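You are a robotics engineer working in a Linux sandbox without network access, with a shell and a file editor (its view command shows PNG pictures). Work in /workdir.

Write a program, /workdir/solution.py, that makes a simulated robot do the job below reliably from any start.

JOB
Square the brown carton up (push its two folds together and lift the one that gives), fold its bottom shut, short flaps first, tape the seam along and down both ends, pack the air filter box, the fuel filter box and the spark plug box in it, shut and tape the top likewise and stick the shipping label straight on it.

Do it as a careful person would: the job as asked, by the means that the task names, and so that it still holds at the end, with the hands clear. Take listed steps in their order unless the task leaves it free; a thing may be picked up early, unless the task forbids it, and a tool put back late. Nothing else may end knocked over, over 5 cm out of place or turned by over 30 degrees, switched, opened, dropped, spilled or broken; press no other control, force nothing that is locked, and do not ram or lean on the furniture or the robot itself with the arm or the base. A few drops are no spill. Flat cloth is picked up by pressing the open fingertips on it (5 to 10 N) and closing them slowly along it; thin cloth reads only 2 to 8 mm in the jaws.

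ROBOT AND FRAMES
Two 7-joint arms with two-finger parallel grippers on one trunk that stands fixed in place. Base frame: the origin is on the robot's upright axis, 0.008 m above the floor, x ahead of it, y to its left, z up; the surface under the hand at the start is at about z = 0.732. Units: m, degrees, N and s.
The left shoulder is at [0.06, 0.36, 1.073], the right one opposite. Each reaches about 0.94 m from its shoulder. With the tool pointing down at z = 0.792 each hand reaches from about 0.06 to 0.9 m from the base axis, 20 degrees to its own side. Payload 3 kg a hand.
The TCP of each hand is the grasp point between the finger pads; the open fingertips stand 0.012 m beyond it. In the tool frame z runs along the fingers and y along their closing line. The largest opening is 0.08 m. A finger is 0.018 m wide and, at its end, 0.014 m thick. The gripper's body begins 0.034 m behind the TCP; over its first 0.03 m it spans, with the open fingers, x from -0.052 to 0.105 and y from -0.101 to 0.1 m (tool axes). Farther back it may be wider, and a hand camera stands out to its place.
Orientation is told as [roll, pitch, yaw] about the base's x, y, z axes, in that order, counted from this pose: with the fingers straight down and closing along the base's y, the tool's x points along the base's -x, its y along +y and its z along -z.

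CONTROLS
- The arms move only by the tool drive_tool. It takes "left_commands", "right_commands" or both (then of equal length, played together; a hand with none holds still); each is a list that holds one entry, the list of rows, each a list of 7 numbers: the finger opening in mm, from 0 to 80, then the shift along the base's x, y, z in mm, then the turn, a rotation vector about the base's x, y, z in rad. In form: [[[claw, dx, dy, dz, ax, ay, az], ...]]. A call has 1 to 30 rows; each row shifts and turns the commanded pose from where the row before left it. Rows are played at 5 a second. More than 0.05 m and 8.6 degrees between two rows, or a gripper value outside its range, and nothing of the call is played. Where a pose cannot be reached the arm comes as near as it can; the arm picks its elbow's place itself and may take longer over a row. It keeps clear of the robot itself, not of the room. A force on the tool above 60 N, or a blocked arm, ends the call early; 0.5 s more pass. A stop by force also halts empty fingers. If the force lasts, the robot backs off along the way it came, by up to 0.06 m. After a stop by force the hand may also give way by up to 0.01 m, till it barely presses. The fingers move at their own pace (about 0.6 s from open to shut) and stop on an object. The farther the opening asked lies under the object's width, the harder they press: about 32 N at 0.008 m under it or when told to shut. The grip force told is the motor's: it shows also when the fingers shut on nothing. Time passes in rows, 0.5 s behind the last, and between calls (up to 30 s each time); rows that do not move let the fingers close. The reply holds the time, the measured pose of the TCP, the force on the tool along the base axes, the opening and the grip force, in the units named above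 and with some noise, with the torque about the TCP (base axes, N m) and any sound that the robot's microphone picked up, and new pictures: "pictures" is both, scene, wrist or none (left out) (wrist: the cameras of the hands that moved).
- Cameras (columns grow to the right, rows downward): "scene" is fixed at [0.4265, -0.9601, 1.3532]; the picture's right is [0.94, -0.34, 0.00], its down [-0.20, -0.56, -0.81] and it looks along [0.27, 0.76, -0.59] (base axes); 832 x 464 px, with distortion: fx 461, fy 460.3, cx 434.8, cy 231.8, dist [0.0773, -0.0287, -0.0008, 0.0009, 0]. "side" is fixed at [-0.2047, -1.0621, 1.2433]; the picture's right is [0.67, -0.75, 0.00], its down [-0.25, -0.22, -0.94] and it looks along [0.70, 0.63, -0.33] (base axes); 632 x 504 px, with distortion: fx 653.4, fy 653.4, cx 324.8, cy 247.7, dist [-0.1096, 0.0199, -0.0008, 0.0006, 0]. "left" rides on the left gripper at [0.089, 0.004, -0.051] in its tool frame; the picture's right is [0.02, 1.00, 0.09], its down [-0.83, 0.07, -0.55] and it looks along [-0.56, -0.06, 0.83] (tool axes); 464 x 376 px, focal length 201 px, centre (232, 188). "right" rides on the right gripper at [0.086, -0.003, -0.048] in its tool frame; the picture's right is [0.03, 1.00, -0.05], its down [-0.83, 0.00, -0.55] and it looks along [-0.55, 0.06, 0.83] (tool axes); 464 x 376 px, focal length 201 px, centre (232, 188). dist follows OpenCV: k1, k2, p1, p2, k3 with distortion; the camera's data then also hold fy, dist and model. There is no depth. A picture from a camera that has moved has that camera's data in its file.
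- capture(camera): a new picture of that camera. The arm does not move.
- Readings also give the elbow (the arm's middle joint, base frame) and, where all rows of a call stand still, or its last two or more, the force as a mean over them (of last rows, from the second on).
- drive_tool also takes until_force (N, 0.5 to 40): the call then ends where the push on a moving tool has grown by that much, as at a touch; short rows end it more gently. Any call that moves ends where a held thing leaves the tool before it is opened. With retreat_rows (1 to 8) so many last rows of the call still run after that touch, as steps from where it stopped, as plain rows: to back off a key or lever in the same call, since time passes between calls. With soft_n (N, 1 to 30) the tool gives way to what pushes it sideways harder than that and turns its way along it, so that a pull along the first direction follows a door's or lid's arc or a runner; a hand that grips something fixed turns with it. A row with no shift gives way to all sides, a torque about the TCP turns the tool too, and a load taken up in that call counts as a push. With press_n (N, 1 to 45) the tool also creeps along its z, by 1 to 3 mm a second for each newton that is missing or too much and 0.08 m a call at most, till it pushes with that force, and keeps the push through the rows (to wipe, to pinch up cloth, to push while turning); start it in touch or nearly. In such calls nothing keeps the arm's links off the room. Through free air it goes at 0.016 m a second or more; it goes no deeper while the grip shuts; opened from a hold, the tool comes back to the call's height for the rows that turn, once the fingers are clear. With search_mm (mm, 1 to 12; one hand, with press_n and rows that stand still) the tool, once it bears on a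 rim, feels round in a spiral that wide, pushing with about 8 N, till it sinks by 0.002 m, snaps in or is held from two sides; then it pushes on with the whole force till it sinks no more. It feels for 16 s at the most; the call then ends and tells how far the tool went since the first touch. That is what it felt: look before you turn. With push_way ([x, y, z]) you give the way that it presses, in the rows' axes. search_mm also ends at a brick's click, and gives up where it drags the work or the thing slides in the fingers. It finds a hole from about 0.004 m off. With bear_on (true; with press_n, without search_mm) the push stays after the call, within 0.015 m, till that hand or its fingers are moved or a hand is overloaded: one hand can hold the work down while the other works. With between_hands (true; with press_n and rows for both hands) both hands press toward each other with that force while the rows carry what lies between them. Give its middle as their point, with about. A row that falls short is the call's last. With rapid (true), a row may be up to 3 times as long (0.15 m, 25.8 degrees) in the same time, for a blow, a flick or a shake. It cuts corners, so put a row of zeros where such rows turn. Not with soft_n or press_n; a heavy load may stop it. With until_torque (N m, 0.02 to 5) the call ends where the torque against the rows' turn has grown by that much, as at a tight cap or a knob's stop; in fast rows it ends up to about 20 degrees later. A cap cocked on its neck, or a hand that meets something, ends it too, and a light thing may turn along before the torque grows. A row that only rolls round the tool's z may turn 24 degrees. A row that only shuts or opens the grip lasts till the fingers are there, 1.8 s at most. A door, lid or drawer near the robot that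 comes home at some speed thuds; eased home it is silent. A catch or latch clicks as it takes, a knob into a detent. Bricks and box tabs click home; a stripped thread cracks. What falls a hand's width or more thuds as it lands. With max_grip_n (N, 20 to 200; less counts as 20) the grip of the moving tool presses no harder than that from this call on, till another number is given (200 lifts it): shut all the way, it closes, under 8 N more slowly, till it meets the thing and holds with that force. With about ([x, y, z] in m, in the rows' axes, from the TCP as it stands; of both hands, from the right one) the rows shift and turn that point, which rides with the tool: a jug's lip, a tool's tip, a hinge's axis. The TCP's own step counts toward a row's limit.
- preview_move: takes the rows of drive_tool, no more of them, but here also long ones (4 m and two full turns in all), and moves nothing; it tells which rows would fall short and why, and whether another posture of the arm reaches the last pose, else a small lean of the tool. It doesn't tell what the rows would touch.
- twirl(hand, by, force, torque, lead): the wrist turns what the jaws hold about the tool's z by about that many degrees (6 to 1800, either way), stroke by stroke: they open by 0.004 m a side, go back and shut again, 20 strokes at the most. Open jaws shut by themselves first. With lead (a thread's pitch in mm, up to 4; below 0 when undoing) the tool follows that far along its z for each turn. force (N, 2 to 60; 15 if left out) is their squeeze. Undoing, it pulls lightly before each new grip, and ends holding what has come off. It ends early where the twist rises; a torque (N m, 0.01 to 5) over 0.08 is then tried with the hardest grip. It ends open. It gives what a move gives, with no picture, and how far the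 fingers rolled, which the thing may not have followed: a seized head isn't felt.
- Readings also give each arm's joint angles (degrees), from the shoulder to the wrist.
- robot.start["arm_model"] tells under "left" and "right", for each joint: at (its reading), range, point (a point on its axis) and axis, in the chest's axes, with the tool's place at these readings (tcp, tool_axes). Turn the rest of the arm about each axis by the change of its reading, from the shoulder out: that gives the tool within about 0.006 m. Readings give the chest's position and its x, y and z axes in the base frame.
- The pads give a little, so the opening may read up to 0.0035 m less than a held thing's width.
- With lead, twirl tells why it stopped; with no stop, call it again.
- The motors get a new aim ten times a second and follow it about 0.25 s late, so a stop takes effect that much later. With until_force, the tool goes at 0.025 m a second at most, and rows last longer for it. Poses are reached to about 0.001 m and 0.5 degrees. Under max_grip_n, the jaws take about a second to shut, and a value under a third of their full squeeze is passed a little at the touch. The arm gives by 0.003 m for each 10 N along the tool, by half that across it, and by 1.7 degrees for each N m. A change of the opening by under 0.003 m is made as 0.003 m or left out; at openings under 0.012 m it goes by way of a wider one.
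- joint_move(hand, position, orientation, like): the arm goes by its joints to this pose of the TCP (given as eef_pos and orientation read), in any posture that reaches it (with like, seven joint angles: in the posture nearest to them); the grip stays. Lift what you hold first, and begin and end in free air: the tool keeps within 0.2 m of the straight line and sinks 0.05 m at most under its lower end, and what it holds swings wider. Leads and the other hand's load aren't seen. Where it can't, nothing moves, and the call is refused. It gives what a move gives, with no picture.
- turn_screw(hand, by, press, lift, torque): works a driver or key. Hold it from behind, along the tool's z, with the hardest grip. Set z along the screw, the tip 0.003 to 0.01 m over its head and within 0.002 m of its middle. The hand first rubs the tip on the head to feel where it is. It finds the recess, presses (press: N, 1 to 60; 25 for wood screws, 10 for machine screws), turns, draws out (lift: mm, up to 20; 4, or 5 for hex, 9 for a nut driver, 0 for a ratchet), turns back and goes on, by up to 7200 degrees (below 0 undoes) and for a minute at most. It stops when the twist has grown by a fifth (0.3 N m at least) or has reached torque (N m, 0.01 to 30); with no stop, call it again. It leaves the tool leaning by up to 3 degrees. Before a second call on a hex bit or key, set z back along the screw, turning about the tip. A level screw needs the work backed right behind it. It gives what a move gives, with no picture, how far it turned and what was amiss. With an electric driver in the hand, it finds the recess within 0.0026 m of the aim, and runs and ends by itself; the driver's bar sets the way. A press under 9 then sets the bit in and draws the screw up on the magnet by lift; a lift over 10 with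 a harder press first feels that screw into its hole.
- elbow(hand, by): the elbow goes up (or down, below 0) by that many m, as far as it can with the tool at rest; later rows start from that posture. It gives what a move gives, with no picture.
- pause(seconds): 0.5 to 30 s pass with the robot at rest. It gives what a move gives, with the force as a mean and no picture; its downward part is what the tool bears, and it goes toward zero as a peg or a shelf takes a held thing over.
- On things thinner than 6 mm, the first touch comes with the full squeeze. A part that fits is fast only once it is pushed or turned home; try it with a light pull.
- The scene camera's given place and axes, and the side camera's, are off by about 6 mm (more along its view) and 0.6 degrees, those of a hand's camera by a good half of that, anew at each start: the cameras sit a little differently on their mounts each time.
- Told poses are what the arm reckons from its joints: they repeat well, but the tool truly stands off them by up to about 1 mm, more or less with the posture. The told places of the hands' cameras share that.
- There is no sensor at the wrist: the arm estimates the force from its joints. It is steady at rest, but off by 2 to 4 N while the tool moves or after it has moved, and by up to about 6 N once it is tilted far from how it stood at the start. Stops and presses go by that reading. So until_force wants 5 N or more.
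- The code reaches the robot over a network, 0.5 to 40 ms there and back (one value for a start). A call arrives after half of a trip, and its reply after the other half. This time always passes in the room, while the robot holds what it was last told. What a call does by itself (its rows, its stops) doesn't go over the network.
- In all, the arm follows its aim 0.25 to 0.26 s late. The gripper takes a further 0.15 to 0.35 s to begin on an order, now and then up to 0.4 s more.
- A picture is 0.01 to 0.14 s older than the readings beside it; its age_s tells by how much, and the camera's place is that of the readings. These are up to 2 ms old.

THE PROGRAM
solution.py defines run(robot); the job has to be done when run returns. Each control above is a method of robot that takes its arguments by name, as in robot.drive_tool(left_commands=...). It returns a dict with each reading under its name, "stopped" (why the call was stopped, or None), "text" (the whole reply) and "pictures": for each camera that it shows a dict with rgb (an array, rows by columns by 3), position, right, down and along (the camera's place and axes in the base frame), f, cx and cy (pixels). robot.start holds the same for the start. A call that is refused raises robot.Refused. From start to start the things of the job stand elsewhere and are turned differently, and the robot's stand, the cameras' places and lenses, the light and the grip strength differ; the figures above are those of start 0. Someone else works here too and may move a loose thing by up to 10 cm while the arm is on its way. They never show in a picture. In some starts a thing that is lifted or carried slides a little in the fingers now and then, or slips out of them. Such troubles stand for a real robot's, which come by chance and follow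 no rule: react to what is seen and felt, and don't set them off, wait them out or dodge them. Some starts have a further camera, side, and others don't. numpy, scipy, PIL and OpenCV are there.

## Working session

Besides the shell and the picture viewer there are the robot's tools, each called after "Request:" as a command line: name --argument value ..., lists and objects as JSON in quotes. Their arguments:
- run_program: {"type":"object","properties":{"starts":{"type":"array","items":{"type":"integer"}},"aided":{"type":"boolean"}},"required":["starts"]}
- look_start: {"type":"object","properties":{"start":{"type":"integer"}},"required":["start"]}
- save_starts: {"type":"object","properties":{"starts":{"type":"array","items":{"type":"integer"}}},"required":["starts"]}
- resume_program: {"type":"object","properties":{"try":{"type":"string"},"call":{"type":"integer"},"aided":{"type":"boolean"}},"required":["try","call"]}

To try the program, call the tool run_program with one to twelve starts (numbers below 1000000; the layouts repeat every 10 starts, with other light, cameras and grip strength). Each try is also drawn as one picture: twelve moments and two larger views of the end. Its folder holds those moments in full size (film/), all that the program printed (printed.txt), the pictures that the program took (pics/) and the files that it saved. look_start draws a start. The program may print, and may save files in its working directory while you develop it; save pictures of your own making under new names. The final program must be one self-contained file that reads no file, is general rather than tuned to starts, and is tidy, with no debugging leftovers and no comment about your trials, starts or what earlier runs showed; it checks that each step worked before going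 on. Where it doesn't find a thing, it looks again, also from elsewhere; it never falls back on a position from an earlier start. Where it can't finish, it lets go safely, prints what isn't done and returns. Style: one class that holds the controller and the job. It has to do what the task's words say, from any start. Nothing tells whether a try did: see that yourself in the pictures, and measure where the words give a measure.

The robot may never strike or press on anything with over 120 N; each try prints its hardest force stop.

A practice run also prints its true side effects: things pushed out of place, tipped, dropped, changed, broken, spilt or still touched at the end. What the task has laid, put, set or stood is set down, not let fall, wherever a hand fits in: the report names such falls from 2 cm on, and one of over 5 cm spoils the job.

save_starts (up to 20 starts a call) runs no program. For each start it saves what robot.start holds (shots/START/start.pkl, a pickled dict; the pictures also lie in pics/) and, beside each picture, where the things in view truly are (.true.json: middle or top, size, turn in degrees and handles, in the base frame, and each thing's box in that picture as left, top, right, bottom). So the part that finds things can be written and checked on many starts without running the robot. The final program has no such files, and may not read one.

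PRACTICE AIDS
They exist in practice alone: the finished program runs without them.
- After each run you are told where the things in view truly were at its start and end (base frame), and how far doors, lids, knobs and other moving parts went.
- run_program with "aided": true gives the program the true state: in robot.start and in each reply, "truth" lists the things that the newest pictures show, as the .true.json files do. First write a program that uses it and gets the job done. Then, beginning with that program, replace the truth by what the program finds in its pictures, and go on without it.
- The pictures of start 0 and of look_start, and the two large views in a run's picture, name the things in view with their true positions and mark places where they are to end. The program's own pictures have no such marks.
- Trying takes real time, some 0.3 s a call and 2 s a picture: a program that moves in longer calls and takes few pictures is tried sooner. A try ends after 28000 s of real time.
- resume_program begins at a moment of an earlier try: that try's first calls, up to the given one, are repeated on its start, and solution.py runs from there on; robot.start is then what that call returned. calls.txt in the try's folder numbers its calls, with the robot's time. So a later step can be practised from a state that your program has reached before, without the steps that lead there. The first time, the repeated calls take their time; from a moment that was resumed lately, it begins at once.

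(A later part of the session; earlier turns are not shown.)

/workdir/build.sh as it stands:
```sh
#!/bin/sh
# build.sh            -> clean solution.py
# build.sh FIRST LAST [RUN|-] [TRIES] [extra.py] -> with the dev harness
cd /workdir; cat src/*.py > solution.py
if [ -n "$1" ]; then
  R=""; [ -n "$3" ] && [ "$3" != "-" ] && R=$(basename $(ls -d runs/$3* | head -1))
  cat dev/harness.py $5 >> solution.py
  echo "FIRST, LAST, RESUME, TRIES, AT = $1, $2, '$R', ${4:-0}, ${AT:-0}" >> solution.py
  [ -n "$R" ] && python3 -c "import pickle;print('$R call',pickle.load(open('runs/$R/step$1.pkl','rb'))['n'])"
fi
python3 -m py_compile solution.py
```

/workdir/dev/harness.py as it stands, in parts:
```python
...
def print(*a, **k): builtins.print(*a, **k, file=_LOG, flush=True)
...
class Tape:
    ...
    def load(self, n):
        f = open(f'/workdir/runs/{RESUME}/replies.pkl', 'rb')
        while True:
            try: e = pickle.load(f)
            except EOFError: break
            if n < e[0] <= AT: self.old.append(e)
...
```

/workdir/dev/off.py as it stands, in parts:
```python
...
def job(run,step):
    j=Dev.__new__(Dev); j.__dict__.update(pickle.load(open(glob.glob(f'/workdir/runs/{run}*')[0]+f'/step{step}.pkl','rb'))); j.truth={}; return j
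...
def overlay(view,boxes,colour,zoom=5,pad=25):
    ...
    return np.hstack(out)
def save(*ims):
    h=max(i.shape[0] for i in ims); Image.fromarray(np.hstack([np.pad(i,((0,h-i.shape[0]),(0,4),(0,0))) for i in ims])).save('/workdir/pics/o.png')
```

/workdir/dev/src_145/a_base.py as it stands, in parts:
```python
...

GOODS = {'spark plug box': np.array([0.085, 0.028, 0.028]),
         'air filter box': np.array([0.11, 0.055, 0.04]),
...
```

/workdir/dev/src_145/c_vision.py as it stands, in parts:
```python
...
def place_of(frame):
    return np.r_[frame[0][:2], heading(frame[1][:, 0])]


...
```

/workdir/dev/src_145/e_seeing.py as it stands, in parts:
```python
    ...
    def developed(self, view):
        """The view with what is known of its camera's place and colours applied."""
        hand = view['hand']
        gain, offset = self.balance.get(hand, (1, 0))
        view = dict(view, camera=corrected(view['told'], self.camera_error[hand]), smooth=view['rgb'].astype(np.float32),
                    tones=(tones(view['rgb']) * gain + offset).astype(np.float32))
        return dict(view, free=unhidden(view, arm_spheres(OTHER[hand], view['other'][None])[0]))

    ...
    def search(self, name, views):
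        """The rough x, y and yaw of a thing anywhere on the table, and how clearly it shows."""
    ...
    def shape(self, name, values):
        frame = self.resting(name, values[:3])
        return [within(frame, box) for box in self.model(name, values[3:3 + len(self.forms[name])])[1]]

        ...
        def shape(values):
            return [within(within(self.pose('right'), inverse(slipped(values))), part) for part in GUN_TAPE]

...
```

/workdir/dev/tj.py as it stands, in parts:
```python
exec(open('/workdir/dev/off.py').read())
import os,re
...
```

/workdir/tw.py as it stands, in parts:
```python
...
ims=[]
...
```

```bash
cd /workdir && for r in 130_start148 134_start151 130_start147 134_start156; do awk '/^STEP/{s=$2} s==12&&p{print} /release/&&s==12{p=1}' runs/$r/log.txt | cut -c1-200; done
python3 - <<'EOF'
exec(open('/workdir/dev/off.py').read())
import re
S='spark plug box'; ims=[]
for r in '130_start148 134_start151 130_start147 134_start156'.split():
    j=job(r,13); L=open(f'/workdir/runs/{r}/log.txt').read(); L=L[L.index('STEP 12'):]; L=L[L.index('release'):]
    n=int(re.search(r'v\[(\d+)\]',L).group(1))
    v=j.developed(pickle.load(open(f'/workdir/runs/{r}/v{n}.pkl','rb')))
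    v=dict(v,screens=[b for o in ('carton','feeder',*GOODS) if o!=S for b in j.boxes[o]])
    s,_,val=j.fit(S,[v],place_of(j.frames[S])); print(s,val)
    ims.append(overlay(v,j.shape(S,val),S,4,12))
save(*ims)
EOF
```

```text
  [407] spark  v[407] [0.48, 0.48] NOT FOUND
  [411] spark  v[409, 411] [0.83] [   0.58    -0.114 -105.315] [0.95] true at [ 1.  -2.9 13.2] yaw -1.7 scale 0.965 tilt 0
  [398] spark  v[398] [0.5, 0.5, 0.24] NOT FOUND
  [402] spark  v[400, 402] [0.76] [  0.608  -0.123 -94.781] [0.91] true at [ 0.7 -1.2 13. ] yaw -0.2 scale 0.929 tilt 0
  [407] spark  v[407] [0.35, 0.4, 0.24] NOT FOUND
  [411] spark  v[409, 411] [0.7] [  0.602  -0.122 -96.067] [0.91] true at [ 0.3 -1.6 13. ] yaw -1.9 scale 0.929 tilt 0
  [445] spark  v[445] [0.61, 0.59, 0.28] [  0.601   0.002 -96.871] [1.07] true at [-0.1  1.9 15.1] yaw 0.9 scale 1.071 tilt 0
  [391] spark  v[391] [0.62, 0.6, 0.33] [   0.602   -0.081 -100.458] [0.98] true at [ 1.3  5.4 14. ] yaw 0.5 scale 0.988 tilt 0
0.47619047619047616 [   0.5768   -0.114  -106.1594    0.9515]
0.525 [  0.6022  -0.1237 -95.5305   0.9114]
0.6086956521739131 [  0.6011   0.0022 -96.8026   1.0679]
0.6190476190476191 [   0.6018   -0.0807 -100.3473    0.9849]
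```

View /workdir/pics/o.png

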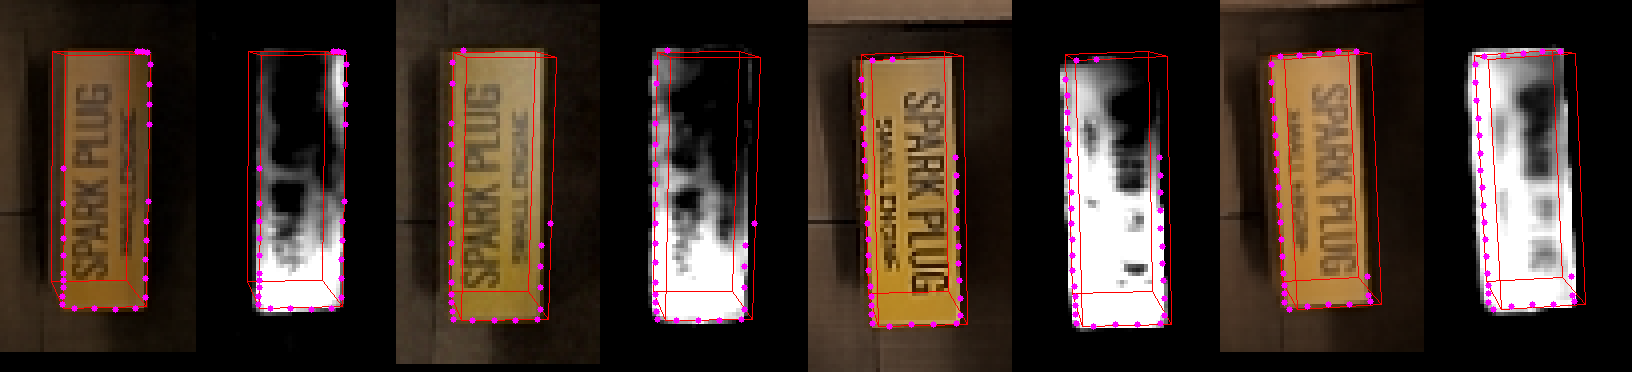

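```bash
cd /workdir && ./build.sh
```

```text
(no output)
```

Request:
run_program --starts '[202]'

```text
start 202: the program ran to its end; ended at 1317 s after 609 calls; force stops 0; side effects: none; picture: runs/151_start202/film.png
truly, at the start (base frame, m): air filter box middle [0.62, 0.221, 0.761], turned 145.0 degrees; brown carton inside top [0.695, -0.026, 0.821], turned -107.0 degrees; fuel filter box middle [0.765, 0.164, 0.761], turned 137.0 degrees; spark plug box middle [0.752, 0.316, 0.756], turned 100.0 degrees; shipping label middle [0.933, 0.18, 0.817], turned -78.0 degrees; brown carton back bottom flap middle [0.609, -0.156, 0.753], turned to 0.0 degrees (shut 90.0, open 0.0); brown carton right bottom flap middle [0.603, -0.191, 0.747], turned to -0.0 degrees (shut 90.0, open 0.0); brown carton back wall middle [0.694, -0.182, 0.753], turned to 178.0 degrees (shut 90.0, open 0.0); brown carton right wall middle [0.684, -0.216, 0.747], turned to 2.0 degrees (shut 90.0, open 0.0); brown carton front bottom flap middle [0.653, -0.013, 0.744], turned to 0.0 degrees (shut 90.0, open 0.0); brown carton back top flap middle [0.779, -0.208, 0.753], turned to 0.0 degrees (shut 90.0, open 0.0); brown carton left bottom flap middle [0.667, 0.02, 0.751], turned to 0.0 degrees (shut 90.0, open 0.0); brown carton right top flap middle [0.765, -0.24, 0.747], turned to -0.0 degrees (shut 90.0, open 0.0); brown carton left wall middle [0.748, -0.005, 0.751], turned to 2.0 degrees (shut 90.0, open 0.0); brown carton front top flap middle [0.823, -0.064, 0.744], turned to 0.0 degrees (shut 90.0, open 0.0); brown carton left top flap middle [0.829, -0.03, 0.751], turned to 0.0 degrees (shut 90.0, open 0.0)
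truly, at the end (base frame, m): brown carton middle [0.664, -0.099, 0.795], turned 166.0 degrees; air filter box middle [0.682, -0.04, 0.765], turned -103.0 degrees; brown carton inside top [0.682, -0.025, 0.75], turned 166.0 degrees; fuel filter box middle [0.683, -0.042, 0.803], turned 77.0 degrees; spark plug box middle [0.625, -0.022, 0.763], turned -104.0 degrees; shipping label middle [0.682, -0.001, 0.847], turned -104.0 degrees
truly, parts that move: brown carton back bottom flap turns from 90 (shut) to 0 (open) degrees: 0 at the start, -86.2 to 90.4 on the way, 90 at the end; brown carton right bottom flap turns from 90 (shut) to 0 (open) degrees: -0 at the start, -0 to 149 on the way, 89.7 at the end; brown carton back wall turns from 90 (shut) to 0 (open) degrees: 178 at the start, 45 to 178 on the way, 91.7 at the end; brown carton right wall turns from 90 (shut) to 0 (open) degrees: 2 at the start, 2 to 135 on the way, 88.3 at the end; brown carton front bottom flap turns from 90 (shut) to 0 (open) degrees: 0 at the start, -87.1 to 90.4 on the way, 90 at the end; brown carton back top flap turns from 90 (shut) to 0 (open) degrees: 0 at the start, -86.7 to 90.5 on the way, 90.4 at the end; brown carton left bottom flap turns from 90 (shut) to 0 (open) degrees: 0 at the start, 0 to 153.5 on the way, 90.3 at the end; brown carton right top flap turns from 90 (shut) to 0 (open) degrees: -0 at the start, -0 to 155.6 on the way, 94.7 at the end
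The carton is packed, taped and labelled.
```

View /workdir/runs/151_start202/film.png

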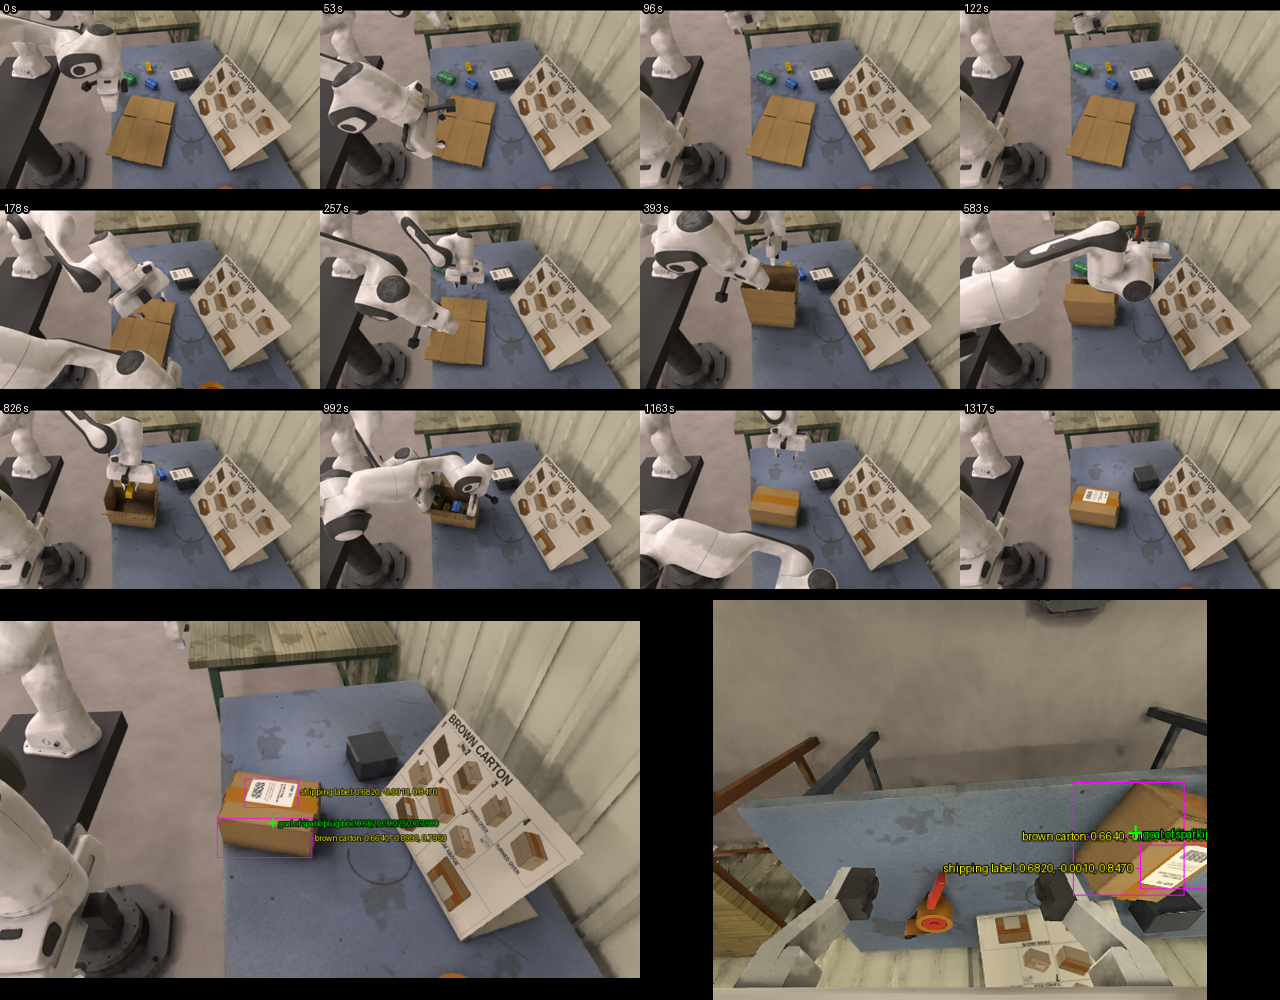

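```bash
cd /workdir; cat tw.py; ls runs/151_start202/film; cp -r src dev/src_151
```

```text
#!/usr/bin/env python3
# tw.py RUN[:STATE_RUN]... : rectified near and far walls after each taping -> pics/o.png
exec(open('/workdir/dev/off.py').read())
import re
ims=[]
for run in sys.argv[1:]:
    d=glob.glob(f'/workdir/runs/{run}*')[0]; L=open(d+'/log.txt').read()
    for m in re.finditer(r'carton v\[(\d+), (\d+)\] \[.*?\] \[(.*?)\].*\n(STEP 1[08]|tape_seam: the tape d|END)',L):
        step=int(re.findall(r'STEP (\d+)',L[:m.start()])[-1])
        if step not in (9,17): continue
        j=state(run,step); o,A=level_frame(*np.array(m[3].split(),float),j.table+j.middle+LID)
        for n,x in zip((m[1],m[2]),(-ON_END,ON_END)):
            v=vw(j,n); z,y=np.meshgrid(np.arange(0.015,-0.07,-0.0005),np.arange(-0.045,0.045,0.0005),indexing='ij')
            im=sample(v['rgb'],project(v,o+np.dstack([0*y+x,y,z])@A.T)); im=np.clip(im*(120/im.mean()),0,255).astype(np.uint8); im[30::20,:8]=255
            cv2.putText(im,f"{d.split('start')[1]}/{step}",(12,165),0,0.4,(255,255,255)); ims.append(im)
save('o',sheet(ims,min(len(ims),8)))
00_0s.png
01_53s.png
02_96s.png
03_122s.png
04_178s.png
05_257s.png
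06_393s.png
07_583s.png
08_826s.png
09_992s.png
10_1163s.png
11_1317s.png
```

```bash
cd /workdir && grep -l "off.py" *.py *.sh dev/*.py | tr '\n' ' '; python3 - <<'EOF'
s=open('/workdir/dev/off.py').read()
s=s[:s.index('def save(')]+'''def state(run,step):
    j=job(run,step); j.dir=glob.glob(f'/workdir/runs/{run}*')[0]; return j
def vw(j,n): return j.developed(pickle.load(open(f'{j.dir}/v{n}.pkl','rb')))
def sheet(ims,cols):
    h,w=max(i.shape[0] for i in ims),max(i.shape[1] for i in ims); ims=[np.pad(i,((0,h-i.shape[0]+2),(0,w-i.shape[1]+2),(0,0))) for i in ims]
    ims+=[0*ims[0]]*(-len(ims)%cols); return np.vstack([np.hstack(ims[i:i+cols]) for i in range(0,len(ims),cols)])
def save(name,im): Image.fromarray(im).save(f'/workdir/pics/{name}.png')
'''
open('/workdir/dev/off.py','w').write(s)
EOF
./tw.py 145_start160 && echo ok; ./build.sh 0 23 - 4
```

```text
tp.py tw.py dev/c1.py dev/cs.py dev/gg.py dev/hs.py dev/ih.py dev/p1.py dev/pl.py dev/plan.py dev/rl.py dev/s1.py dev/sl.py dev/sv.py dev/tj.py dev/v1.py dev/v2.py ok
```

Request:
run_program --starts '[170,171,172,173,174,175,176,177,178,179]' --aided true

```text
start 170: the program ran to its end; ended at 1559 s after 744 calls; force stops 0; side effects: none; picture: runs/152_start170/film.png
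truly, at the start (base frame, m): brown carton middle [0.66, -0.335, 0.734], turned -97.0 degrees; air filter box middle [0.63, -0.12, 0.751], turned -107.0 degrees; brown carton inside top [0.615, -0.33, 0.81], turned -97.0 degrees; fuel filter box middle [0.738, -0.162, 0.751], turned 170.0 degrees; spark plug box middle [0.693, 0.0, 0.745], turned 77.0 degrees; shipping label middle [0.796, -0.023, 0.807], turned -119.0 degrees; brown carton back bottom flap middle [0.553, -0.473, 0.743], turned to 0.0 degrees (shut 90.0, open 0.0); brown carton front bottom flap middle [0.571, -0.324, 0.734], turned to 0.0 degrees (shut 90.0, open 0.0); brown carton left bottom flap middle [0.58, -0.29, 0.74], turned to 0.0 degrees (shut 90.0, open 0.0); brown carton right bottom flap middle [0.552, -0.508, 0.736], turned to -0.0 degrees (shut 90.0, open 0.0); label feeder middle [0.819, -0.035, 0.769], turned -119.0 degrees; brown carton back wall middle [0.641, -0.484, 0.743], turned to 178.0 degrees (shut 90.0, open 0.0); brown carton left wall middle [0.664, -0.301, 0.74], turned to 2.0 degrees (shut 90.0, open 0.0); brown carton right wall middle [0.636, -0.519, 0.736], turned to 2.0 degrees (shut 90.0, open 0.0); brown carton left top flap middle [0.748, -0.311, 0.74], turned to 0.0 degrees (shut 90.0, open 0.0); brown carton back top flap middle [0.729, -0.495, 0.743], turned to 0.0 degrees (shut 90.0, open 0.0)
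truly, at the end (base frame, m): brown carton middle [0.628, -0.226, 0.784], turned 174.0 degrees; air filter box middle [0.64, -0.17, 0.754], turned -95.0 degrees; brown carton inside top [0.636, -0.15, 0.74], turned 174.0 degrees; fuel filter box middle [0.646, -0.133, 0.792], turned -96.0 degrees; spark plug box middle [0.587, -0.129, 0.752], turned 80.0 degrees; shipping label middle [0.636, -0.123, 0.837], turned -96.0 degrees; brown carton front top flap middle [0.632, -0.188, 0.835], turned to 90.4 degrees (shut 90.0, open 0.0); brown carton right top flap middle [0.562, -0.142, 0.829], turned to 93.6 degrees (shut 90.0, open 0.0); brown carton right wall middle [0.524, -0.138, 0.784], turned to 89.1 degrees (shut 90.0, open 0.0); brown carton back top flap middle [0.638, -0.111, 0.835], turned to 90.5 degrees (shut 90.0, open 0.0); brown carton left top flap middle [0.708, -0.158, 0.83], turned to 91.8 degrees (shut 90.0, open 0.0); brown carton front bottom flap middle [0.632, -0.188, 0.734], turned to 90.0 degrees (shut 90.0, open 0.0); brown carton right bottom flap middle [0.562, -0.142, 0.737], turned to 89.7 degrees (shut 90.0, open 0.0)
truly, parts that move: brown carton back bottom flap turns from 90 (shut) to 0 (open) degrees: 0 at the start, -87.3 to 90.5 on the way, 90 at the end; brown carton front bottom flap turns from 90 (shut) to 0 (open) degrees: 0 at the start, -88.8 to 90.5 on the way, 90 at the end; brown carton left bottom flap turns from 90 (shut) to 0 (open) degrees: 0 at the start, 0 to 153.3 on the way, 90.3 at the end; brown carton right bottom flap turns from 90 (shut) to 0 (open) degrees: -0 at the start, -0 to 148.6 on the way, 89.7 at the end; brown carton back wall turns from 90 (shut) to 0 (open) degrees: 178 at the start, 45 to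 178 on the way, 90.9 at the end; brown carton left wall turns from 90 (shut) to 0 (open) degrees: 2 at the start, 2 to 135 on the way, 89.1 at the end; brown carton right wall turns from 90 (shut) to 0 (open) degrees: 2 at the start, 2 to 135 on the way, 89.1 at the end; brown carton left top flap turns from 90 (shut) to 0 (open) degrees: 0 at the start, -2.4 to 145.3 on the way, 91.8 at the end

start 171: the program ran to its end; ended at 1390 s after 638 calls; force stops 0; side effects: none; picture: runs/152_start171/film.png
truly, at the start (base frame, m): brown carton middle [0.755, -0.373, 0.745], turned -107.0 degrees; air filter box middle [0.618, -0.2, 0.762], turned 130.0 degrees; brown carton inside top [0.712, -0.359, 0.822], turned -107.0 degrees; fuel filter box middle [0.798, -0.079, 0.762], turned -23.0 degrees; spark plug box middle [0.736, -0.163, 0.757], turned -96.0 degrees; shipping label middle [0.918, -0.122, 0.819], turned -97.0 degrees; brown carton back bottom flap middle [0.626, -0.489, 0.754], turned to 0.0 degrees (shut 90.0, open 0.0); brown carton right bottom flap middle [0.619, -0.524, 0.748], turned to -0.0 degrees (shut 90.0, open 0.0); brown carton back wall middle [0.71, -0.516, 0.754], turned to 178.0 degrees (shut 90.0, open 0.0); brown carton front bottom flap middle [0.67, -0.346, 0.745], turned to 0.0 degrees (shut 90.0, open 0.0); brown carton right wall middle [0.7, -0.55, 0.748], turned to 2.0 degrees (shut 90.0, open 0.0); brown carton left bottom flap middle [0.684, -0.314, 0.752], turned to 0.0 degrees (shut 90.0, open 0.0)
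truly, at the end (base frame, m): brown carton middle [0.667, -0.01, 0.796], turned 172.0 degrees; air filter box middle [0.68, 0.049, 0.766], turned 82.0 degrees; brown carton inside top [0.677, 0.066, 0.751], turned 172.0 degrees; fuel filter box middle [0.679, 0.051, 0.803], turned -98.0 degrees; spark plug box middle [0.621, 0.092, 0.764], turned -97.0 degrees; shipping label middle [0.677, 0.094, 0.848], turned -98.0 degrees; brown carton right wall middle [0.565, 0.082, 0.796], turned to 88.6 degrees (shut 90.0, open 0.0); brown carton back top flap middle [0.679, 0.105, 0.846], turned to 90.3 degrees (shut 90.0, open 0.0); brown carton back wall middle [0.684, 0.143, 0.796], turned to 91.4 degrees (shut 90.0, open 0.0)
truly, parts that move: brown carton back bottom flap turns from 90 (shut) to 0 (open) degrees: 0 at the start, -87.5 to 90.4 on the way, 90 at the end; brown carton right bottom flap turns from 90 (shut) to 0 (open) degrees: -0 at the start, -0 to 152.9 on the way, 89.7 at the end; brown carton back wall turns from 90 (shut) to 0 (open) degrees: 178 at the start, 45 to 178 on the way, 91.4 at the end; brown carton front bottom flap turns from 90 (shut) to 0 (open) degrees: 0 at the start, -87.9 to 90.4 on the way, 90 at the end; brown carton right wall turns from 90 (shut) to 0 (open) degrees: 2 at the start, 2 to 135 on the way, 88.6 at the end; brown carton left bottom flap turns from 90 (shut) to 0 (open) degrees: 0 at the start, 0 to 150 on the way, 89.7 at the end; brown carton back top flap turns from 90 (shut) to 0 (open) degrees: 0 at the start, -86.3 to 90.4 on the way, 90.3 at the end; brown carton front top flap turns from 90 (shut) to 0 (open) degrees: 0 at the start, -87.6 to 90.5 on the way, 90.3 at the end

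start 172: the program ran to its end; ended at 1449 s after 699 calls; force stops 0; side effects: none; picture: runs/152_start172/film.png
truly, at the start (base frame, m): brown carton middle [0.738, -0.038, 0.744], turned -107.0 degrees; air filter box middle [0.62, 0.221, 0.761], turned 145.0 degrees; brown carton inside top [0.695, -0.026, 0.821], turned -107.0 degrees; fuel filter box middle [0.765, 0.164, 0.761], turned 137.0 degrees; spark plug box middle [0.752, 0.316, 0.756], turned 100.0 degrees; shipping label middle [0.933, 0.18, 0.817], turned -78.0 degrees; brown carton back bottom flap middle [0.609, -0.156, 0.753], turned to 0.0 degrees (shut 90.0, open 0.0); brown carton right bottom flap middle [0.603, -0.191, 0.747], turned to -0.0 degrees (shut 90.0, open 0.0); brown carton back wall middle [0.694, -0.182, 0.753], turned to 178.0 degrees (shut 90.0, open 0.0); brown carton right wall middle [0.684, -0.216, 0.747], turned to 2.0 degrees (shut 90.0, open 0.0); brown carton back top flap middle [0.779, -0.208, 0.753], turned to 0.0 degrees (shut 90.0, open 0.0); brown carton right top flap middle [0.765, -0.24, 0.747], turned to -0.0 degrees (shut 90.0, open 0.0); brown carton front bottom flap middle [0.653, -0.013, 0.744], turned to 0.0 degrees (shut 90.0, open 0.0); brown carton left bottom flap middle [0.667, 0.02, 0.751], turned to 0.0 degrees (shut 90.0, open 0.0); brown carton left wall middle [0.748, -0.005, 0.751], turned to 2.0 degrees (shut 90.0, open 0.0); brown carton front top flap middle [0.823, -0.064, 0.744], turned to 0.0 degrees (shut 90.0, open 0.0)
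truly, at the end (base frame, m): brown carton middle [0.664, -0.101, 0.795], turned 169.0 degrees; air filter box middle [0.681, -0.045, 0.765], turned -101.0 degrees; brown carton inside top [0.679, -0.025, 0.75], turned 169.0 degrees; fuel filter box middle [0.681, -0.041, 0.803], turned 79.0 degrees; spark plug box middle [0.627, -0.032, 0.763], turned -101.0 degrees; shipping label middle [0.68, -0.003, 0.847], turned -101.0 degrees
truly, parts that move: brown carton back bottom flap turns from 90 (shut) to 0 (open) degrees: 0 at the start, -87.4 to 90.4 on the way, 90 at the end; brown carton right bottom flap turns from 90 (shut) to 0 (open) degrees: -0 at the start, -0 to 150.7 on the way, 89.7 at the end; brown carton back wall turns from 90 (shut) to 0 (open) degrees: 178 at the start, 45 to 178 on the way, 91.4 at the end; brown carton right wall turns from 90 (shut) to 0 (open) degrees: 2 at the start, 2 to 135 on the way, 88.6 at the end; brown carton back top flap turns from 90 (shut) to 0 (open) degrees: 0 at the start, -87.4 to 90.4 on the way, 90.4 at the end; brown carton right top flap turns from 90 (shut) to 0 (open) degrees: -0 at the start, -0 to 153 on the way, 93 at the end; brown carton front bottom flap turns from 90 (shut) to 0 (open) degrees: 0 at the start, -88.4 to 90.5 on the way, 90 at the end; brown carton left bottom flap turns from 90 (shut) to 0 (open) degrees: 0 at the start, 0 to 152.7 on the way, 89.9 at the end

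start 173: the program ran to its end; ended at 1345 s after 626 calls; force stops 0; side effects: none; picture: runs/152_start173/film.png
truly, at the start (base frame, m): brown carton middle [0.74, 0.001, 0.749], turned -104.0 degrees; air filter box middle [0.659, 0.205, 0.767], turned -112.0 degrees; brown carton inside top [0.696, 0.012, 0.825], turned -104.0 degrees; fuel filter box middle [0.793, 0.19, 0.767], turned 109.0 degrees; spark plug box middle [0.747, 0.299, 0.761], turned 175.0 degrees; shipping label middle [0.91, 0.198, 0.822], turned -93.0 degrees; brown carton back bottom flap middle [0.618, -0.124, 0.758], turned to 0.0 degrees (shut 90.0, open 0.0); brown carton right bottom flap middle [0.613, -0.159, 0.751], turned to -0.0 degrees (shut 90.0, open 0.0); brown carton back wall middle [0.704, -0.145, 0.758], turned to 178.0 degrees (shut 90.0, open 0.0); brown carton front bottom flap middle [0.653, 0.022, 0.749], turned to 0.0 degrees (shut 90.0, open 0.0); brown carton left bottom flap middle [0.665, 0.055, 0.755], turned to 0.0 degrees (shut 90.0, open 0.0); brown carton back top flap middle [0.79, -0.166, 0.758], turned to 0.0 degrees (shut 90.0, open 0.0); brown carton left wall middle [0.748, 0.035, 0.755], turned to 2.0 degrees (shut 90.0, open 0.0); brown carton front top flap middle [0.826, -0.02, 0.749], turned to 0.0 degrees (shut 90.0, open 0.0); brown carton left top flap middle [0.83, 0.015, 0.755], turned to 0.0 degrees (shut 90.0, open 0.0)
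truly, at the end (base frame, m): brown carton middle [0.66, -0.161, 0.799], turned 166.0 degrees; air filter box middle [0.68, -0.099, 0.771], turned 76.0 degrees; brown carton inside top [0.679, -0.086, 0.755], turned 166.0 degrees; fuel filter box middle [0.68, -0.102, 0.811], turned 76.0 degrees; spark plug box middle [0.623, -0.09, 0.768], turned 78.0 degrees; shipping label middle [0.679, -0.062, 0.852], turned -104.0 degrees; brown carton front top flap middle [0.669, -0.124, 0.85], turned to 90.3 degrees (shut 90.0, open 0.0); brown carton right top flap middle [0.606, -0.066, 0.845], turned to 92.3 degrees (shut 90.0, open 0.0)
truly, parts that move: brown carton back bottom flap turns from 90 (shut) to 0 (open) degrees: 0 at the start, -87.1 to 90.4 on the way, 90 at the end; brown carton right bottom flap turns from 90 (shut) to 0 (open) degrees: -0 at the start, -0 to 149.1 on the way, 89.7 at the end; brown carton back wall turns from 90 (shut) to 0 (open) degrees: 178 at the start, 45 to 178 on the way, 91.6 at the end; brown carton front bottom flap turns from 90 (shut) to 0 (open) degrees: 0 at the start, -87.7 to 90.5 on the way, 90 at the end; brown carton left bottom flap turns from 90 (shut) to 0 (open) degrees: 0 at the start, 0 to 154.9 on the way, 91.2 at the end; brown carton back top flap turns from 90 (shut) to 0 (open) degrees: 0 at the start, -87.6 to 90.4 on the way, 90.4 at the end; brown carton left wall turns from 90 (shut) to 0 (open) degrees: 2 at the start, 2 to 135 on the way, 88.4 at the end; brown carton front top flap turns from 90 (shut) to 0 (open) degrees: 0 at the start, -87.6 to 90.4 on the way, 90.3 at the end

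start 174: the program ran to its end; ended at 1480 s after 698 calls; force stops 1, the hardest at 65 N; side effects: spares carton on the floor; fuel filter box on the floor; spark plug box on the floor; picture: runs/152_start174/film.png
truly, at the start (base frame, m): brown carton middle [0.715, -0.127, 0.746], turned -93.0 degrees; air filter box middle [0.621, 0.074, 0.764], turned 13.0 degrees; brown carton inside top [0.671, -0.124, 0.823], turned -93.0 degrees; fuel filter box middle [0.771, 0.091, 0.764], turned -116.0 degrees; spark plug box middle [0.753, 0.312, 0.758], turned -92.0 degrees; shipping label middle [0.873, 0.174, 0.82], turned -87.0 degrees; brown carton back bottom flap middle [0.619, -0.272, 0.755], turned to 0.0 degrees (shut 90.0, open 0.0); brown carton right bottom flap middle [0.621, -0.307, 0.749], turned to -0.0 degrees (shut 90.0, open 0.0); brown carton back wall middle [0.707, -0.277, 0.755], turned to 178.0 degrees (shut 90.0, open 0.0); brown carton right wall middle [0.705, -0.312, 0.749], turned to 2.0 degrees (shut 90.0, open 0.0); brown carton front bottom flap middle [0.627, -0.122, 0.746], turned to 0.0 degrees (shut 90.0, open 0.0); brown carton left bottom flap middle [0.633, -0.087, 0.753], turned to 0.0 degrees (shut 90.0, open 0.0); brown carton back top flap middle [0.796, -0.281, 0.755], turned to 0.0 degrees (shut 90.0, open 0.0); brown carton left wall middle [0.717, -0.092, 0.753], turned to 2.0 degrees (shut 90.0, open 0.0); brown carton right top flap middle [0.79, -0.316, 0.749], turned to -0.0 degrees (shut 90.0, open 0.0); brown carton front top flap middle [0.804, -0.132, 0.746], turned to 0.0 degrees (shut 90.0, open 0.0)
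truly, at the end (base frame, m): brown carton middle [0.309, -0.04, 0.118], turned 73.0 degrees; air filter box middle [0.337, 0.018, 0.062], turned -118.0 degrees; brown carton inside top [0.374, 0.02, 0.121], turned 73.0 degrees; fuel filter box middle [0.32, 0.081, 0.048], turned -108.0 degrees; spark plug box middle [0.327, 0.019, 0.022], turned -123.0 degrees; shipping label middle [0.648, 0.001, 0.745], turned -6.0 degrees
truly, parts that move: brown carton back bottom flap turns from 90 (shut) to 0 (open) degrees: 0 at the start, -87.8 to 90.4 on the way, 90 at the end; brown carton right bottom flap turns from 90 (shut) to 0 (open) degrees: -0 at the start, -0 to 149 on the way, 89.7 at the end; brown carton back wall turns from 90 (shut) to 0 (open) degrees: 178 at the start, 45 to 178 on the way, 92 at the end; brown carton right wall turns from 90 (shut) to 0 (open) degrees: 2 at the start, 2 to 135 on the way, 88 at the end; brown carton front bottom flap turns from 90 (shut) to 0 (open) degrees: 0 at the start, -87.9 to 90.4 on the way, 90 at the end; brown carton left bottom flap turns from 90 (shut) to 0 (open) degrees: 0 at the start, 0 to 155.2 on the way, 91.3 at the end; brown carton back top flap turns from 90 (shut) to 0 (open) degrees: 0 at the start, -87.2 to 90.5 on the way, 90.4 at the end; brown carton left wall turns from 90 (shut) to 0 (open) degrees: 2 at the start, 2 to 135 on the way, 88 at the end

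start 175: the program ran to its end; ended at 1401 s after 668 calls; force stops 0; side effects: none; picture: runs/152_start175/film.png
truly, at the start (base frame, m): brown carton middle [0.7, -0.16, 0.742], turned -59.0 degrees; air filter box middle [0.595, 0.088, 0.761], turned 113.0 degrees; brown carton inside top [0.662, -0.183, 0.818], turned -59.0 degrees; fuel filter box middle [0.834, 0.032, 0.761], turned 166.0 degrees; spark plug box middle [0.685, 0.201, 0.755], turned -113.0 degrees; shipping label middle [0.905, 0.225, 0.815], turned -95.0 degrees; brown carton left bottom flap middle [0.609, -0.174, 0.748], turned to 0.0 degrees (shut 90.0, open 0.0); brown carton front bottom flap middle [0.624, -0.206, 0.742], turned to 0.0 degrees (shut 90.0, open 0.0); brown carton back bottom flap middle [0.701, -0.335, 0.751], turned to 0.0 degrees (shut 90.0, open 0.0); brown carton left wall middle [0.682, -0.13, 0.748], turned to 2.0 degrees (shut 90.0, open 0.0); brown carton right bottom flap middle [0.723, -0.363, 0.744], turned to -0.0 degrees (shut 90.0, open 0.0); brown carton back wall middle [0.777, -0.289, 0.751], turned to 178.0 degrees (shut 90.0, open 0.0); brown carton left top flap middle [0.755, -0.087, 0.748], turned to 0.0 degrees (shut 90.0, open 0.0); brown carton right wall middle [0.796, -0.319, 0.744], turned to 2.0 degrees (shut 90.0, open 0.0); brown carton front top flap middle [0.776, -0.115, 0.742], turned to 0.0 degrees (shut 90.0, open 0.0); brown carton back top flap middle [0.854, -0.243, 0.751], turned to 0.0 degrees (shut 90.0, open 0.0)
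truly, at the end (base frame, m): brown carton middle [0.655, -0.084, 0.792], turned 164.0 degrees; air filter box middle [0.677, -0.02, 0.766], turned -106.0 degrees; brown carton inside top [0.677, -0.01, 0.748], turned 164.0 degrees; fuel filter box middle [0.676, -0.025, 0.809], turned 74.0 degrees; spark plug box middle [0.62, -0.01, 0.762], turned 77.0 degrees; shipping label middle [0.678, 0.016, 0.845], turned -106.0 degrees
truly, parts that move: brown carton left bottom flap turns from 90 (shut) to 0 (open) degrees: 0 at the start, 0 to 151.5 on the way, 89.7 at the end; brown carton front bottom flap turns from 90 (shut) to 0 (open) degrees: 0 at the start, -87.7 to 90.4 on the way, 90 at the end; brown carton back bottom flap turns from 90 (shut) to 0 (open) degrees: 0 at the start, -87.7 to 90.4 on the way, 90 at the end; brown carton left wall turns from 90 (shut) to 0 (open) degrees: 2 at the start, 2 to 135 on the way, 88.1 at the end; brown carton right bottom flap turns from 90 (shut) to 0 (open) degrees: -0 at the start, -0 to 150.2 on the way, 89.7 at the end; brown carton back wall turns from 90 (shut) to 0 (open) degrees: 178 at the start, 45 to 178 on the way, 91.9 at the end; brown carton left top flap turns from 90 (shut) to 0 (open) degrees: 0 at the start, -1.7 to 153.1 on the way, 93 at the end; brown carton right wall turns from 90 (shut) to 0 (open) degrees: 2 at the start, 2 to 135 on the way, 88.1 at the end

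start 176: the program ran to its end; ended at 1435 s after 699 calls; force stops 0; side effects: none; picture: runs/152_start176/film.png
truly, at the start (base frame, m): brown carton middle [0.703, -0.138, 0.747], turned -86.0 degrees; air filter box middle [0.68, 0.252, 0.765], turned 167.0 degrees; brown carton inside top [0.658, -0.141, 0.824], turned -86.0 degrees; fuel filter box middle [0.796, 0.106, 0.765], turned 158.0 degrees; spark plug box middle [0.667, 0.14, 0.759], turned 64.0 degrees; shipping label middle [0.857, 0.215, 0.821], turned -112.0 degrees; brown carton front bottom flap middle [0.614, -0.144, 0.747], turned to 0.0 degrees (shut 90.0, open 0.0); brown carton left bottom flap middle [0.616, -0.109, 0.754], turned to 0.0 degrees (shut 90.0, open 0.0); brown carton back bottom flap middle [0.625, -0.294, 0.756], turned to 0.0 degrees (shut 90.0, open 0.0); brown carton right bottom flap middle [0.632, -0.328, 0.75], turned to -0.0 degrees (shut 90.0, open 0.0); brown carton left wall middle [0.7, -0.103, 0.754], turned to 2.0 degrees (shut 90.0, open 0.0); brown carton back wall middle [0.714, -0.287, 0.756], turned to 178.0 degrees (shut 90.0, open 0.0); brown carton right wall middle [0.716, -0.322, 0.75], turned to 2.0 degrees (shut 90.0, open 0.0); brown carton left top flap middle [0.785, -0.096, 0.754], turned to 0.0 degrees (shut 90.0, open 0.0); brown carton front top flap middle [0.791, -0.131, 0.747], turned to 0.0 degrees (shut 90.0, open 0.0); brown carton back top flap middle [0.802, -0.281, 0.756], turned to 0.0 degrees (shut 90.0, open 0.0)
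truly, at the end (base frame, m): brown carton middle [0.647, -0.147, 0.798], turned 166.0 degrees; air filter box middle [0.665, -0.089, 0.769], turned 76.0 degrees; brown carton inside top [0.665, -0.073, 0.753], turned 166.0 degrees; fuel filter box middle [0.667, -0.088, 0.808], turned -104.0 degrees; spark plug box middle [0.604, -0.074, 0.767], turned 75.0 degrees; shipping label middle [0.669, -0.049, 0.851], turned -104.0 degrees; brown carton front top flap middle [0.656, -0.11, 0.848], turned to 90.3 degrees (shut 90.0, open 0.0); brown carton right top flap middle [0.592, -0.053, 0.845], turned to 90.0 degrees (shut 90.0, open 0.0)
truly, parts that move: brown carton front bottom flap turns from 90 (shut) to 0 (open) degrees: 0 at the start, -87.1 to 90.5 on the way, 90 at the end; brown carton left bottom flap turns from 90 (shut) to 0 (open) degrees: 0 at the start, 0 to 155.4 on the way, 91.5 at the end; brown carton back bottom flap turns from 90 (shut) to 0 (open) degrees: 0 at the start, -87.6 to 90.4 on the way, 90 at the end; brown carton right bottom flap turns from 90 (shut) to 0 (open) degrees: -0 at the start, -0 to 145.8 on the way, 89.7 at the end; brown carton left wall turns from 90 (shut) to 0 (open) degrees: 2 at the start, 2 to 134.2 on the way, 88 at the end; brown carton back wall turns from 90 (shut) to 0 (open) degrees: 178 at the start, 45.8 to 178 on the way, 92 at the end; brown carton right wall turns from 90 (shut) to 0 (open) degrees: 2 at the start, 2 to 134.2 on the way, 88 at the end; brown carton left top flap turns from 90 (shut) to 0 (open) degrees: 0 at the start, -1.8 to 147.3 on the way, 90 at the end

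start 177: the program ran to its end; ended at 1406 s after 663 calls; force stops 0; side effects: none; picture: runs/152_start177/film.png
truly, at the start (base frame, m): brown carton middle [0.726, -0.034, 0.739], turned -82.0 degrees; air filter box middle [0.591, 0.195, 0.759], turned 64.0 degrees; brown carton inside top [0.682, -0.04, 0.816], turned -82.0 degrees; fuel filter box middle [0.64, 0.332, 0.759], turned 108.0 degrees; spark plug box middle [0.894, 0.14, 0.752], turned 132.0 degrees; shipping label middle [0.85, 0.282, 0.812], turned -80.0 degrees; brown carton back bottom flap middle [0.659, -0.195, 0.748], turned to 0.0 degrees (shut 90.0, open 0.0); brown carton right bottom flap middle [0.668, -0.229, 0.742], turned to -0.0 degrees (shut 90.0, open 0.0); brown carton front bottom flap middle [0.638, -0.047, 0.739], turned to 0.0 degrees (shut 90.0, open 0.0); brown carton back wall middle [0.747, -0.182, 0.748], turned to 178.0 degrees (shut 90.0, open 0.0); brown carton left bottom flap middle [0.637, -0.011, 0.746], turned to 0.0 degrees (shut 90.0, open 0.0); brown carton right wall middle [0.752, -0.217, 0.742], turned to 2.0 degrees (shut 90.0, open 0.0); brown carton left wall middle [0.721, 0.001, 0.746], turned to 2.0 degrees (shut 90.0, open 0.0); brown carton back top flap middle [0.835, -0.17, 0.748], turned to 0.0 degrees (shut 90.0, open 0.0); brown carton right top flap middle [0.836, -0.205, 0.742], turned to -0.0 degrees (shut 90.0, open 0.0); brown carton front top flap middle [0.814, -0.021, 0.739], turned to 0.0 degrees (shut 90.0, open 0.0)
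truly, at the end (base frame, m): brown carton middle [0.652, -0.075, 0.79], turned 169.0 degrees; air filter box middle [0.667, -0.01, 0.762], turned 79.0 degrees; brown carton inside top [0.667, 0.0, 0.745], turned 169.0 degrees; fuel filter box middle [0.668, -0.014, 0.805], turned 78.0 degrees; spark plug box middle [0.603, -0.003, 0.759], turned 79.0 degrees; shipping label middle [0.663, 0.024, 0.842], turned -101.0 degrees
truly, parts that move: brown carton back bottom flap turns from 90 (shut) to 0 (open) degrees: 0 at the start, -88.7 to 90.4 on the way, 90 at the end; brown carton right bottom flap turns from 90 (shut) to 0 (open) degrees: -0 at the start, -0 to 151.2 on the way, 89.7 at the end; brown carton front bottom flap turns from 90 (shut) to 0 (open) degrees: 0 at the start, -87.4 to 90.4 on the way, 90 at the end; brown carton back wall turns from 90 (shut) to 0 (open) degrees: 178 at the start, 45.3 to 178 on the way, 92.2 at the end; brown carton left bottom flap turns from 90 (shut) to 0 (open) degrees: 0 at the start, 0 to 151 on the way, 89.7 at the end; brown carton right wall turns from 90 (shut) to 0 (open) degrees: 2 at the start, 2 to 134.7 on the way, 87.8 at the end; brown carton left wall turns from 90 (shut) to 0 (open) degrees: 2 at the start, 2 to 134.7 on the way, 87.8 at the end; brown carton back top flap turns from 90 (shut) to 0 (open) degrees: 0 at the start, -86.4 to 90.4 on the way, 90.3 at the end

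start 178: the program ran to its end; ended at 1354 s after 636 calls; force stops 0; side effects: none; picture: runs/152_start178/film.png
truly, at the start (base frame, m): brown carton middle [0.662, -0.298, 0.745], turned -69.0 degrees; air filter box middle [0.61, 0.009, 0.763], turned 96.0 degrees; brown carton inside top [0.62, -0.315, 0.822], turned -69.0 degrees; fuel filter box middle [0.884, -0.201, 0.763], turned -73.0 degrees; spark plug box middle [0.716, -0.054, 0.757], turned -37.0 degrees; shipping label middle [0.905, -0.04, 0.819], turned -90.0 degrees; brown carton front bottom flap middle [0.579, -0.331, 0.745], turned to 0.0 degrees (shut 90.0, open 0.0); brown carton left bottom flap middle [0.57, -0.297, 0.752], turned to 0.0 degrees (shut 90.0, open 0.0); brown carton back bottom flap middle [0.634, -0.47, 0.754], turned to 0.0 degrees (shut 90.0, open 0.0); brown carton right bottom flap middle [0.65, -0.501, 0.748], turned to -0.0 degrees (shut 90.0, open 0.0); brown carton left wall middle [0.649, -0.266, 0.752], turned to 2.0 degrees (shut 90.0, open 0.0); brown carton back wall middle [0.716, -0.438, 0.754], turned to 178.0 degrees (shut 90.0, open 0.0); brown carton left top flap middle [0.728, -0.234, 0.752], turned to 0.0 degrees (shut 90.0, open 0.0); label feeder middle [0.931, -0.04, 0.781], turned -90.0 degrees; brown carton front top flap middle [0.744, -0.266, 0.745], turned to 0.0 degrees (shut 90.0, open 0.0); red tape gun middle [0.668, -0.672, 0.772], turned 47.0 degrees
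truly, at the end (base frame, m): brown carton middle [0.609, -0.249, 0.796], turned 166.0 degrees; air filter box middle [0.628, -0.191, 0.766], turned -103.0 degrees; brown carton inside top [0.627, -0.174, 0.751], turned 166.0 degrees; fuel filter box middle [0.637, -0.161, 0.805], turned -104.0 degrees; spark plug box middle [0.572, -0.174, 0.764], turned -102.0 degrees; shipping label middle [0.63, -0.147, 0.848], turned -103.0 degrees; brown carton front top flap middle [0.618, -0.212, 0.846], turned to 90.3 degrees (shut 90.0, open 0.0); brown carton right top flap middle [0.554, -0.156, 0.842], turned to 90.9 degrees (shut 90.0, open 0.0); brown carton right wall middle [0.517, -0.148, 0.796], turned to 88.6 degrees (shut 90.0, open 0.0); brown carton back top flap middle [0.633, -0.136, 0.846], turned to 90.4 degrees (shut 90.0, open 0.0); brown carton left top flap middle [0.697, -0.192, 0.842], turned to 91.5 degrees (shut 90.0, open 0.0); brown carton front bottom flap middle [0.618, -0.212, 0.745], turned to 90.0 degrees (shut 90.0, open 0.0); brown carton right bottom flap middle [0.554, -0.156, 0.749], turned to 89.7 degrees (shut 90.0, open 0.0); red tape gun middle [0.67, -0.672, 0.772], turned 46.0 degrees; brown carton left wall middle [0.734, -0.2, 0.796], turned to 88.6 degrees (shut 90.0, open 0.0); brown carton left bottom flap middle [0.697, -0.192, 0.749], turned to 89.7 degrees (shut 90.0, open 0.0)
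truly, parts that move: brown carton front bottom flap turns from 90 (shut) to 0 (open) degrees: 0 at the start, -89 to 90.4 on the way, 90 at the end; brown carton left bottom flap turns from 90 (shut) to 0 (open) degrees: 0 at the start, 0 to 149.7 on the way, 89.7 at the end; brown carton back bottom flap turns from 90 (shut) to 0 (open) degrees: 0 at the start, -87.5 to 90.5 on the way, 90 at the end; brown carton right bottom flap turns from 90 (shut) to 0 (open) degrees: -0 at the start, -0 to 153.8 on the way, 89.7 at the end; brown carton left wall turns from 90 (shut) to 0 (open) degrees: 2 at the start, 2 to 135 on the way, 88.6 at the end; brown carton back wall turns from 90 (shut) to 0 (open) degrees: 178 at the start, 45 to 178 on the way, 91.4 at the end; brown carton left top flap turns from 90 (shut) to 0 (open) degrees: 0 at the start, -1.5 to 150.7 on the way, 91.5 at the end; brown carton front top flap turns from 90 (shut) to 0 (open) degrees: 0 at the start, -87.7 to 90.4 on the way, 90.3 at the end

start 179: the program ran to its end; ended at 1354 s after 639 calls; force stops 0; side effects: none; picture: runs/152_start179/film.png
truly, at the start (base frame, m): brown carton middle [0.72, -0.077, 0.74], turned -84.0 degrees; air filter box middle [0.787, 0.089, 0.76], turned 13.0 degrees; brown carton inside top [0.676, -0.082, 0.817], turned -84.0 degrees; fuel filter box middle [0.902, 0.119, 0.76], turned -57.0 degrees; spark plug box middle [0.595, 0.175, 0.753], turned 97.0 degrees; shipping label middle [0.841, 0.239, 0.813], turned -88.0 degrees; brown carton back bottom flap middle [0.647, -0.235, 0.749], turned to 0.0 degrees (shut 90.0, open 0.0); brown carton right bottom flap middle [0.655, -0.27, 0.743], turned to -0.0 degrees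 (shut 90.0, open 0.0); brown carton back wall middle [0.736, -0.226, 0.749], turned to 178.0 degrees (shut 90.0, open 0.0); brown carton right wall middle [0.739, -0.262, 0.743], turned to 2.0 degrees (shut 90.0, open 0.0); brown carton front bottom flap middle [0.632, -0.086, 0.74], turned to 0.0 degrees (shut 90.0, open 0.0); brown carton back top flap middle [0.824, -0.217, 0.749], turned to 0.0 degrees (shut 90.0, open 0.0); brown carton left bottom flap middle [0.632, -0.051, 0.746], turned to 0.0 degrees (shut 90.0, open 0.0); brown carton right top flap middle [0.824, -0.253, 0.743], turned to -0.0 degrees (shut 90.0, open 0.0); label feeder middle [0.867, 0.24, 0.776], turned -88.0 degrees; brown carton left wall middle [0.717, -0.042, 0.746], turned to 2.0 degrees (shut 90.0, open 0.0)
truly, at the end (base frame, m): brown carton middle [0.65, -0.128, 0.791], turned 171.0 degrees; air filter box middle [0.663, -0.064, 0.765], turned -98.0 degrees; brown carton inside top [0.662, -0.052, 0.746], turned 171.0 degrees; fuel filter box middle [0.664, -0.068, 0.808], turned -99.0 degrees; spark plug box middle [0.6, -0.059, 0.76], turned -99.0 degrees; shipping label middle [0.661, -0.03, 0.843], turned -100.0 degrees; brown carton front top flap middle [0.656, -0.09, 0.841], turned to 90.2 degrees (shut 90.0, open 0.0)
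truly, parts that move: brown carton back bottom flap turns from 90 (shut) to 0 (open) degrees: 0 at the start, -87.7 to 90.4 on the way, 90 at the end; brown carton right bottom flap turns from 90 (shut) to 0 (open) degrees: -0 at the start, -0.1 to 146.8 on the way, 89.7 at the end; brown carton back wall turns from 90 (shut) to 0 (open) degrees: 178 at the start, 45 to 178 on the way, 92 at the end; brown carton right wall turns from 90 (shut) to 0 (open) degrees: 2 at the start, 2 to 135 on the way, 88 at the end; brown carton front bottom flap turns from 90 (shut) to 0 (open) degrees: 0 at the start, -87.6 to 90.5 on the way, 90 at the end; brown carton back top flap turns from 90 (shut) to 0 (open) degrees: 0 at the start, -86.6 to 90.3 on the way, 90.3 at the end; brown carton left bottom flap turns from 90 (shut) to 0 (open) degrees: 0 at the start, 0 to 155.2 on the way, 89.7 at the end; brown carton right top flap turns from 90 (shut) to 0 (open) degrees: -0 at the start, -0 to 143.7 on the way, 90 at the end
```

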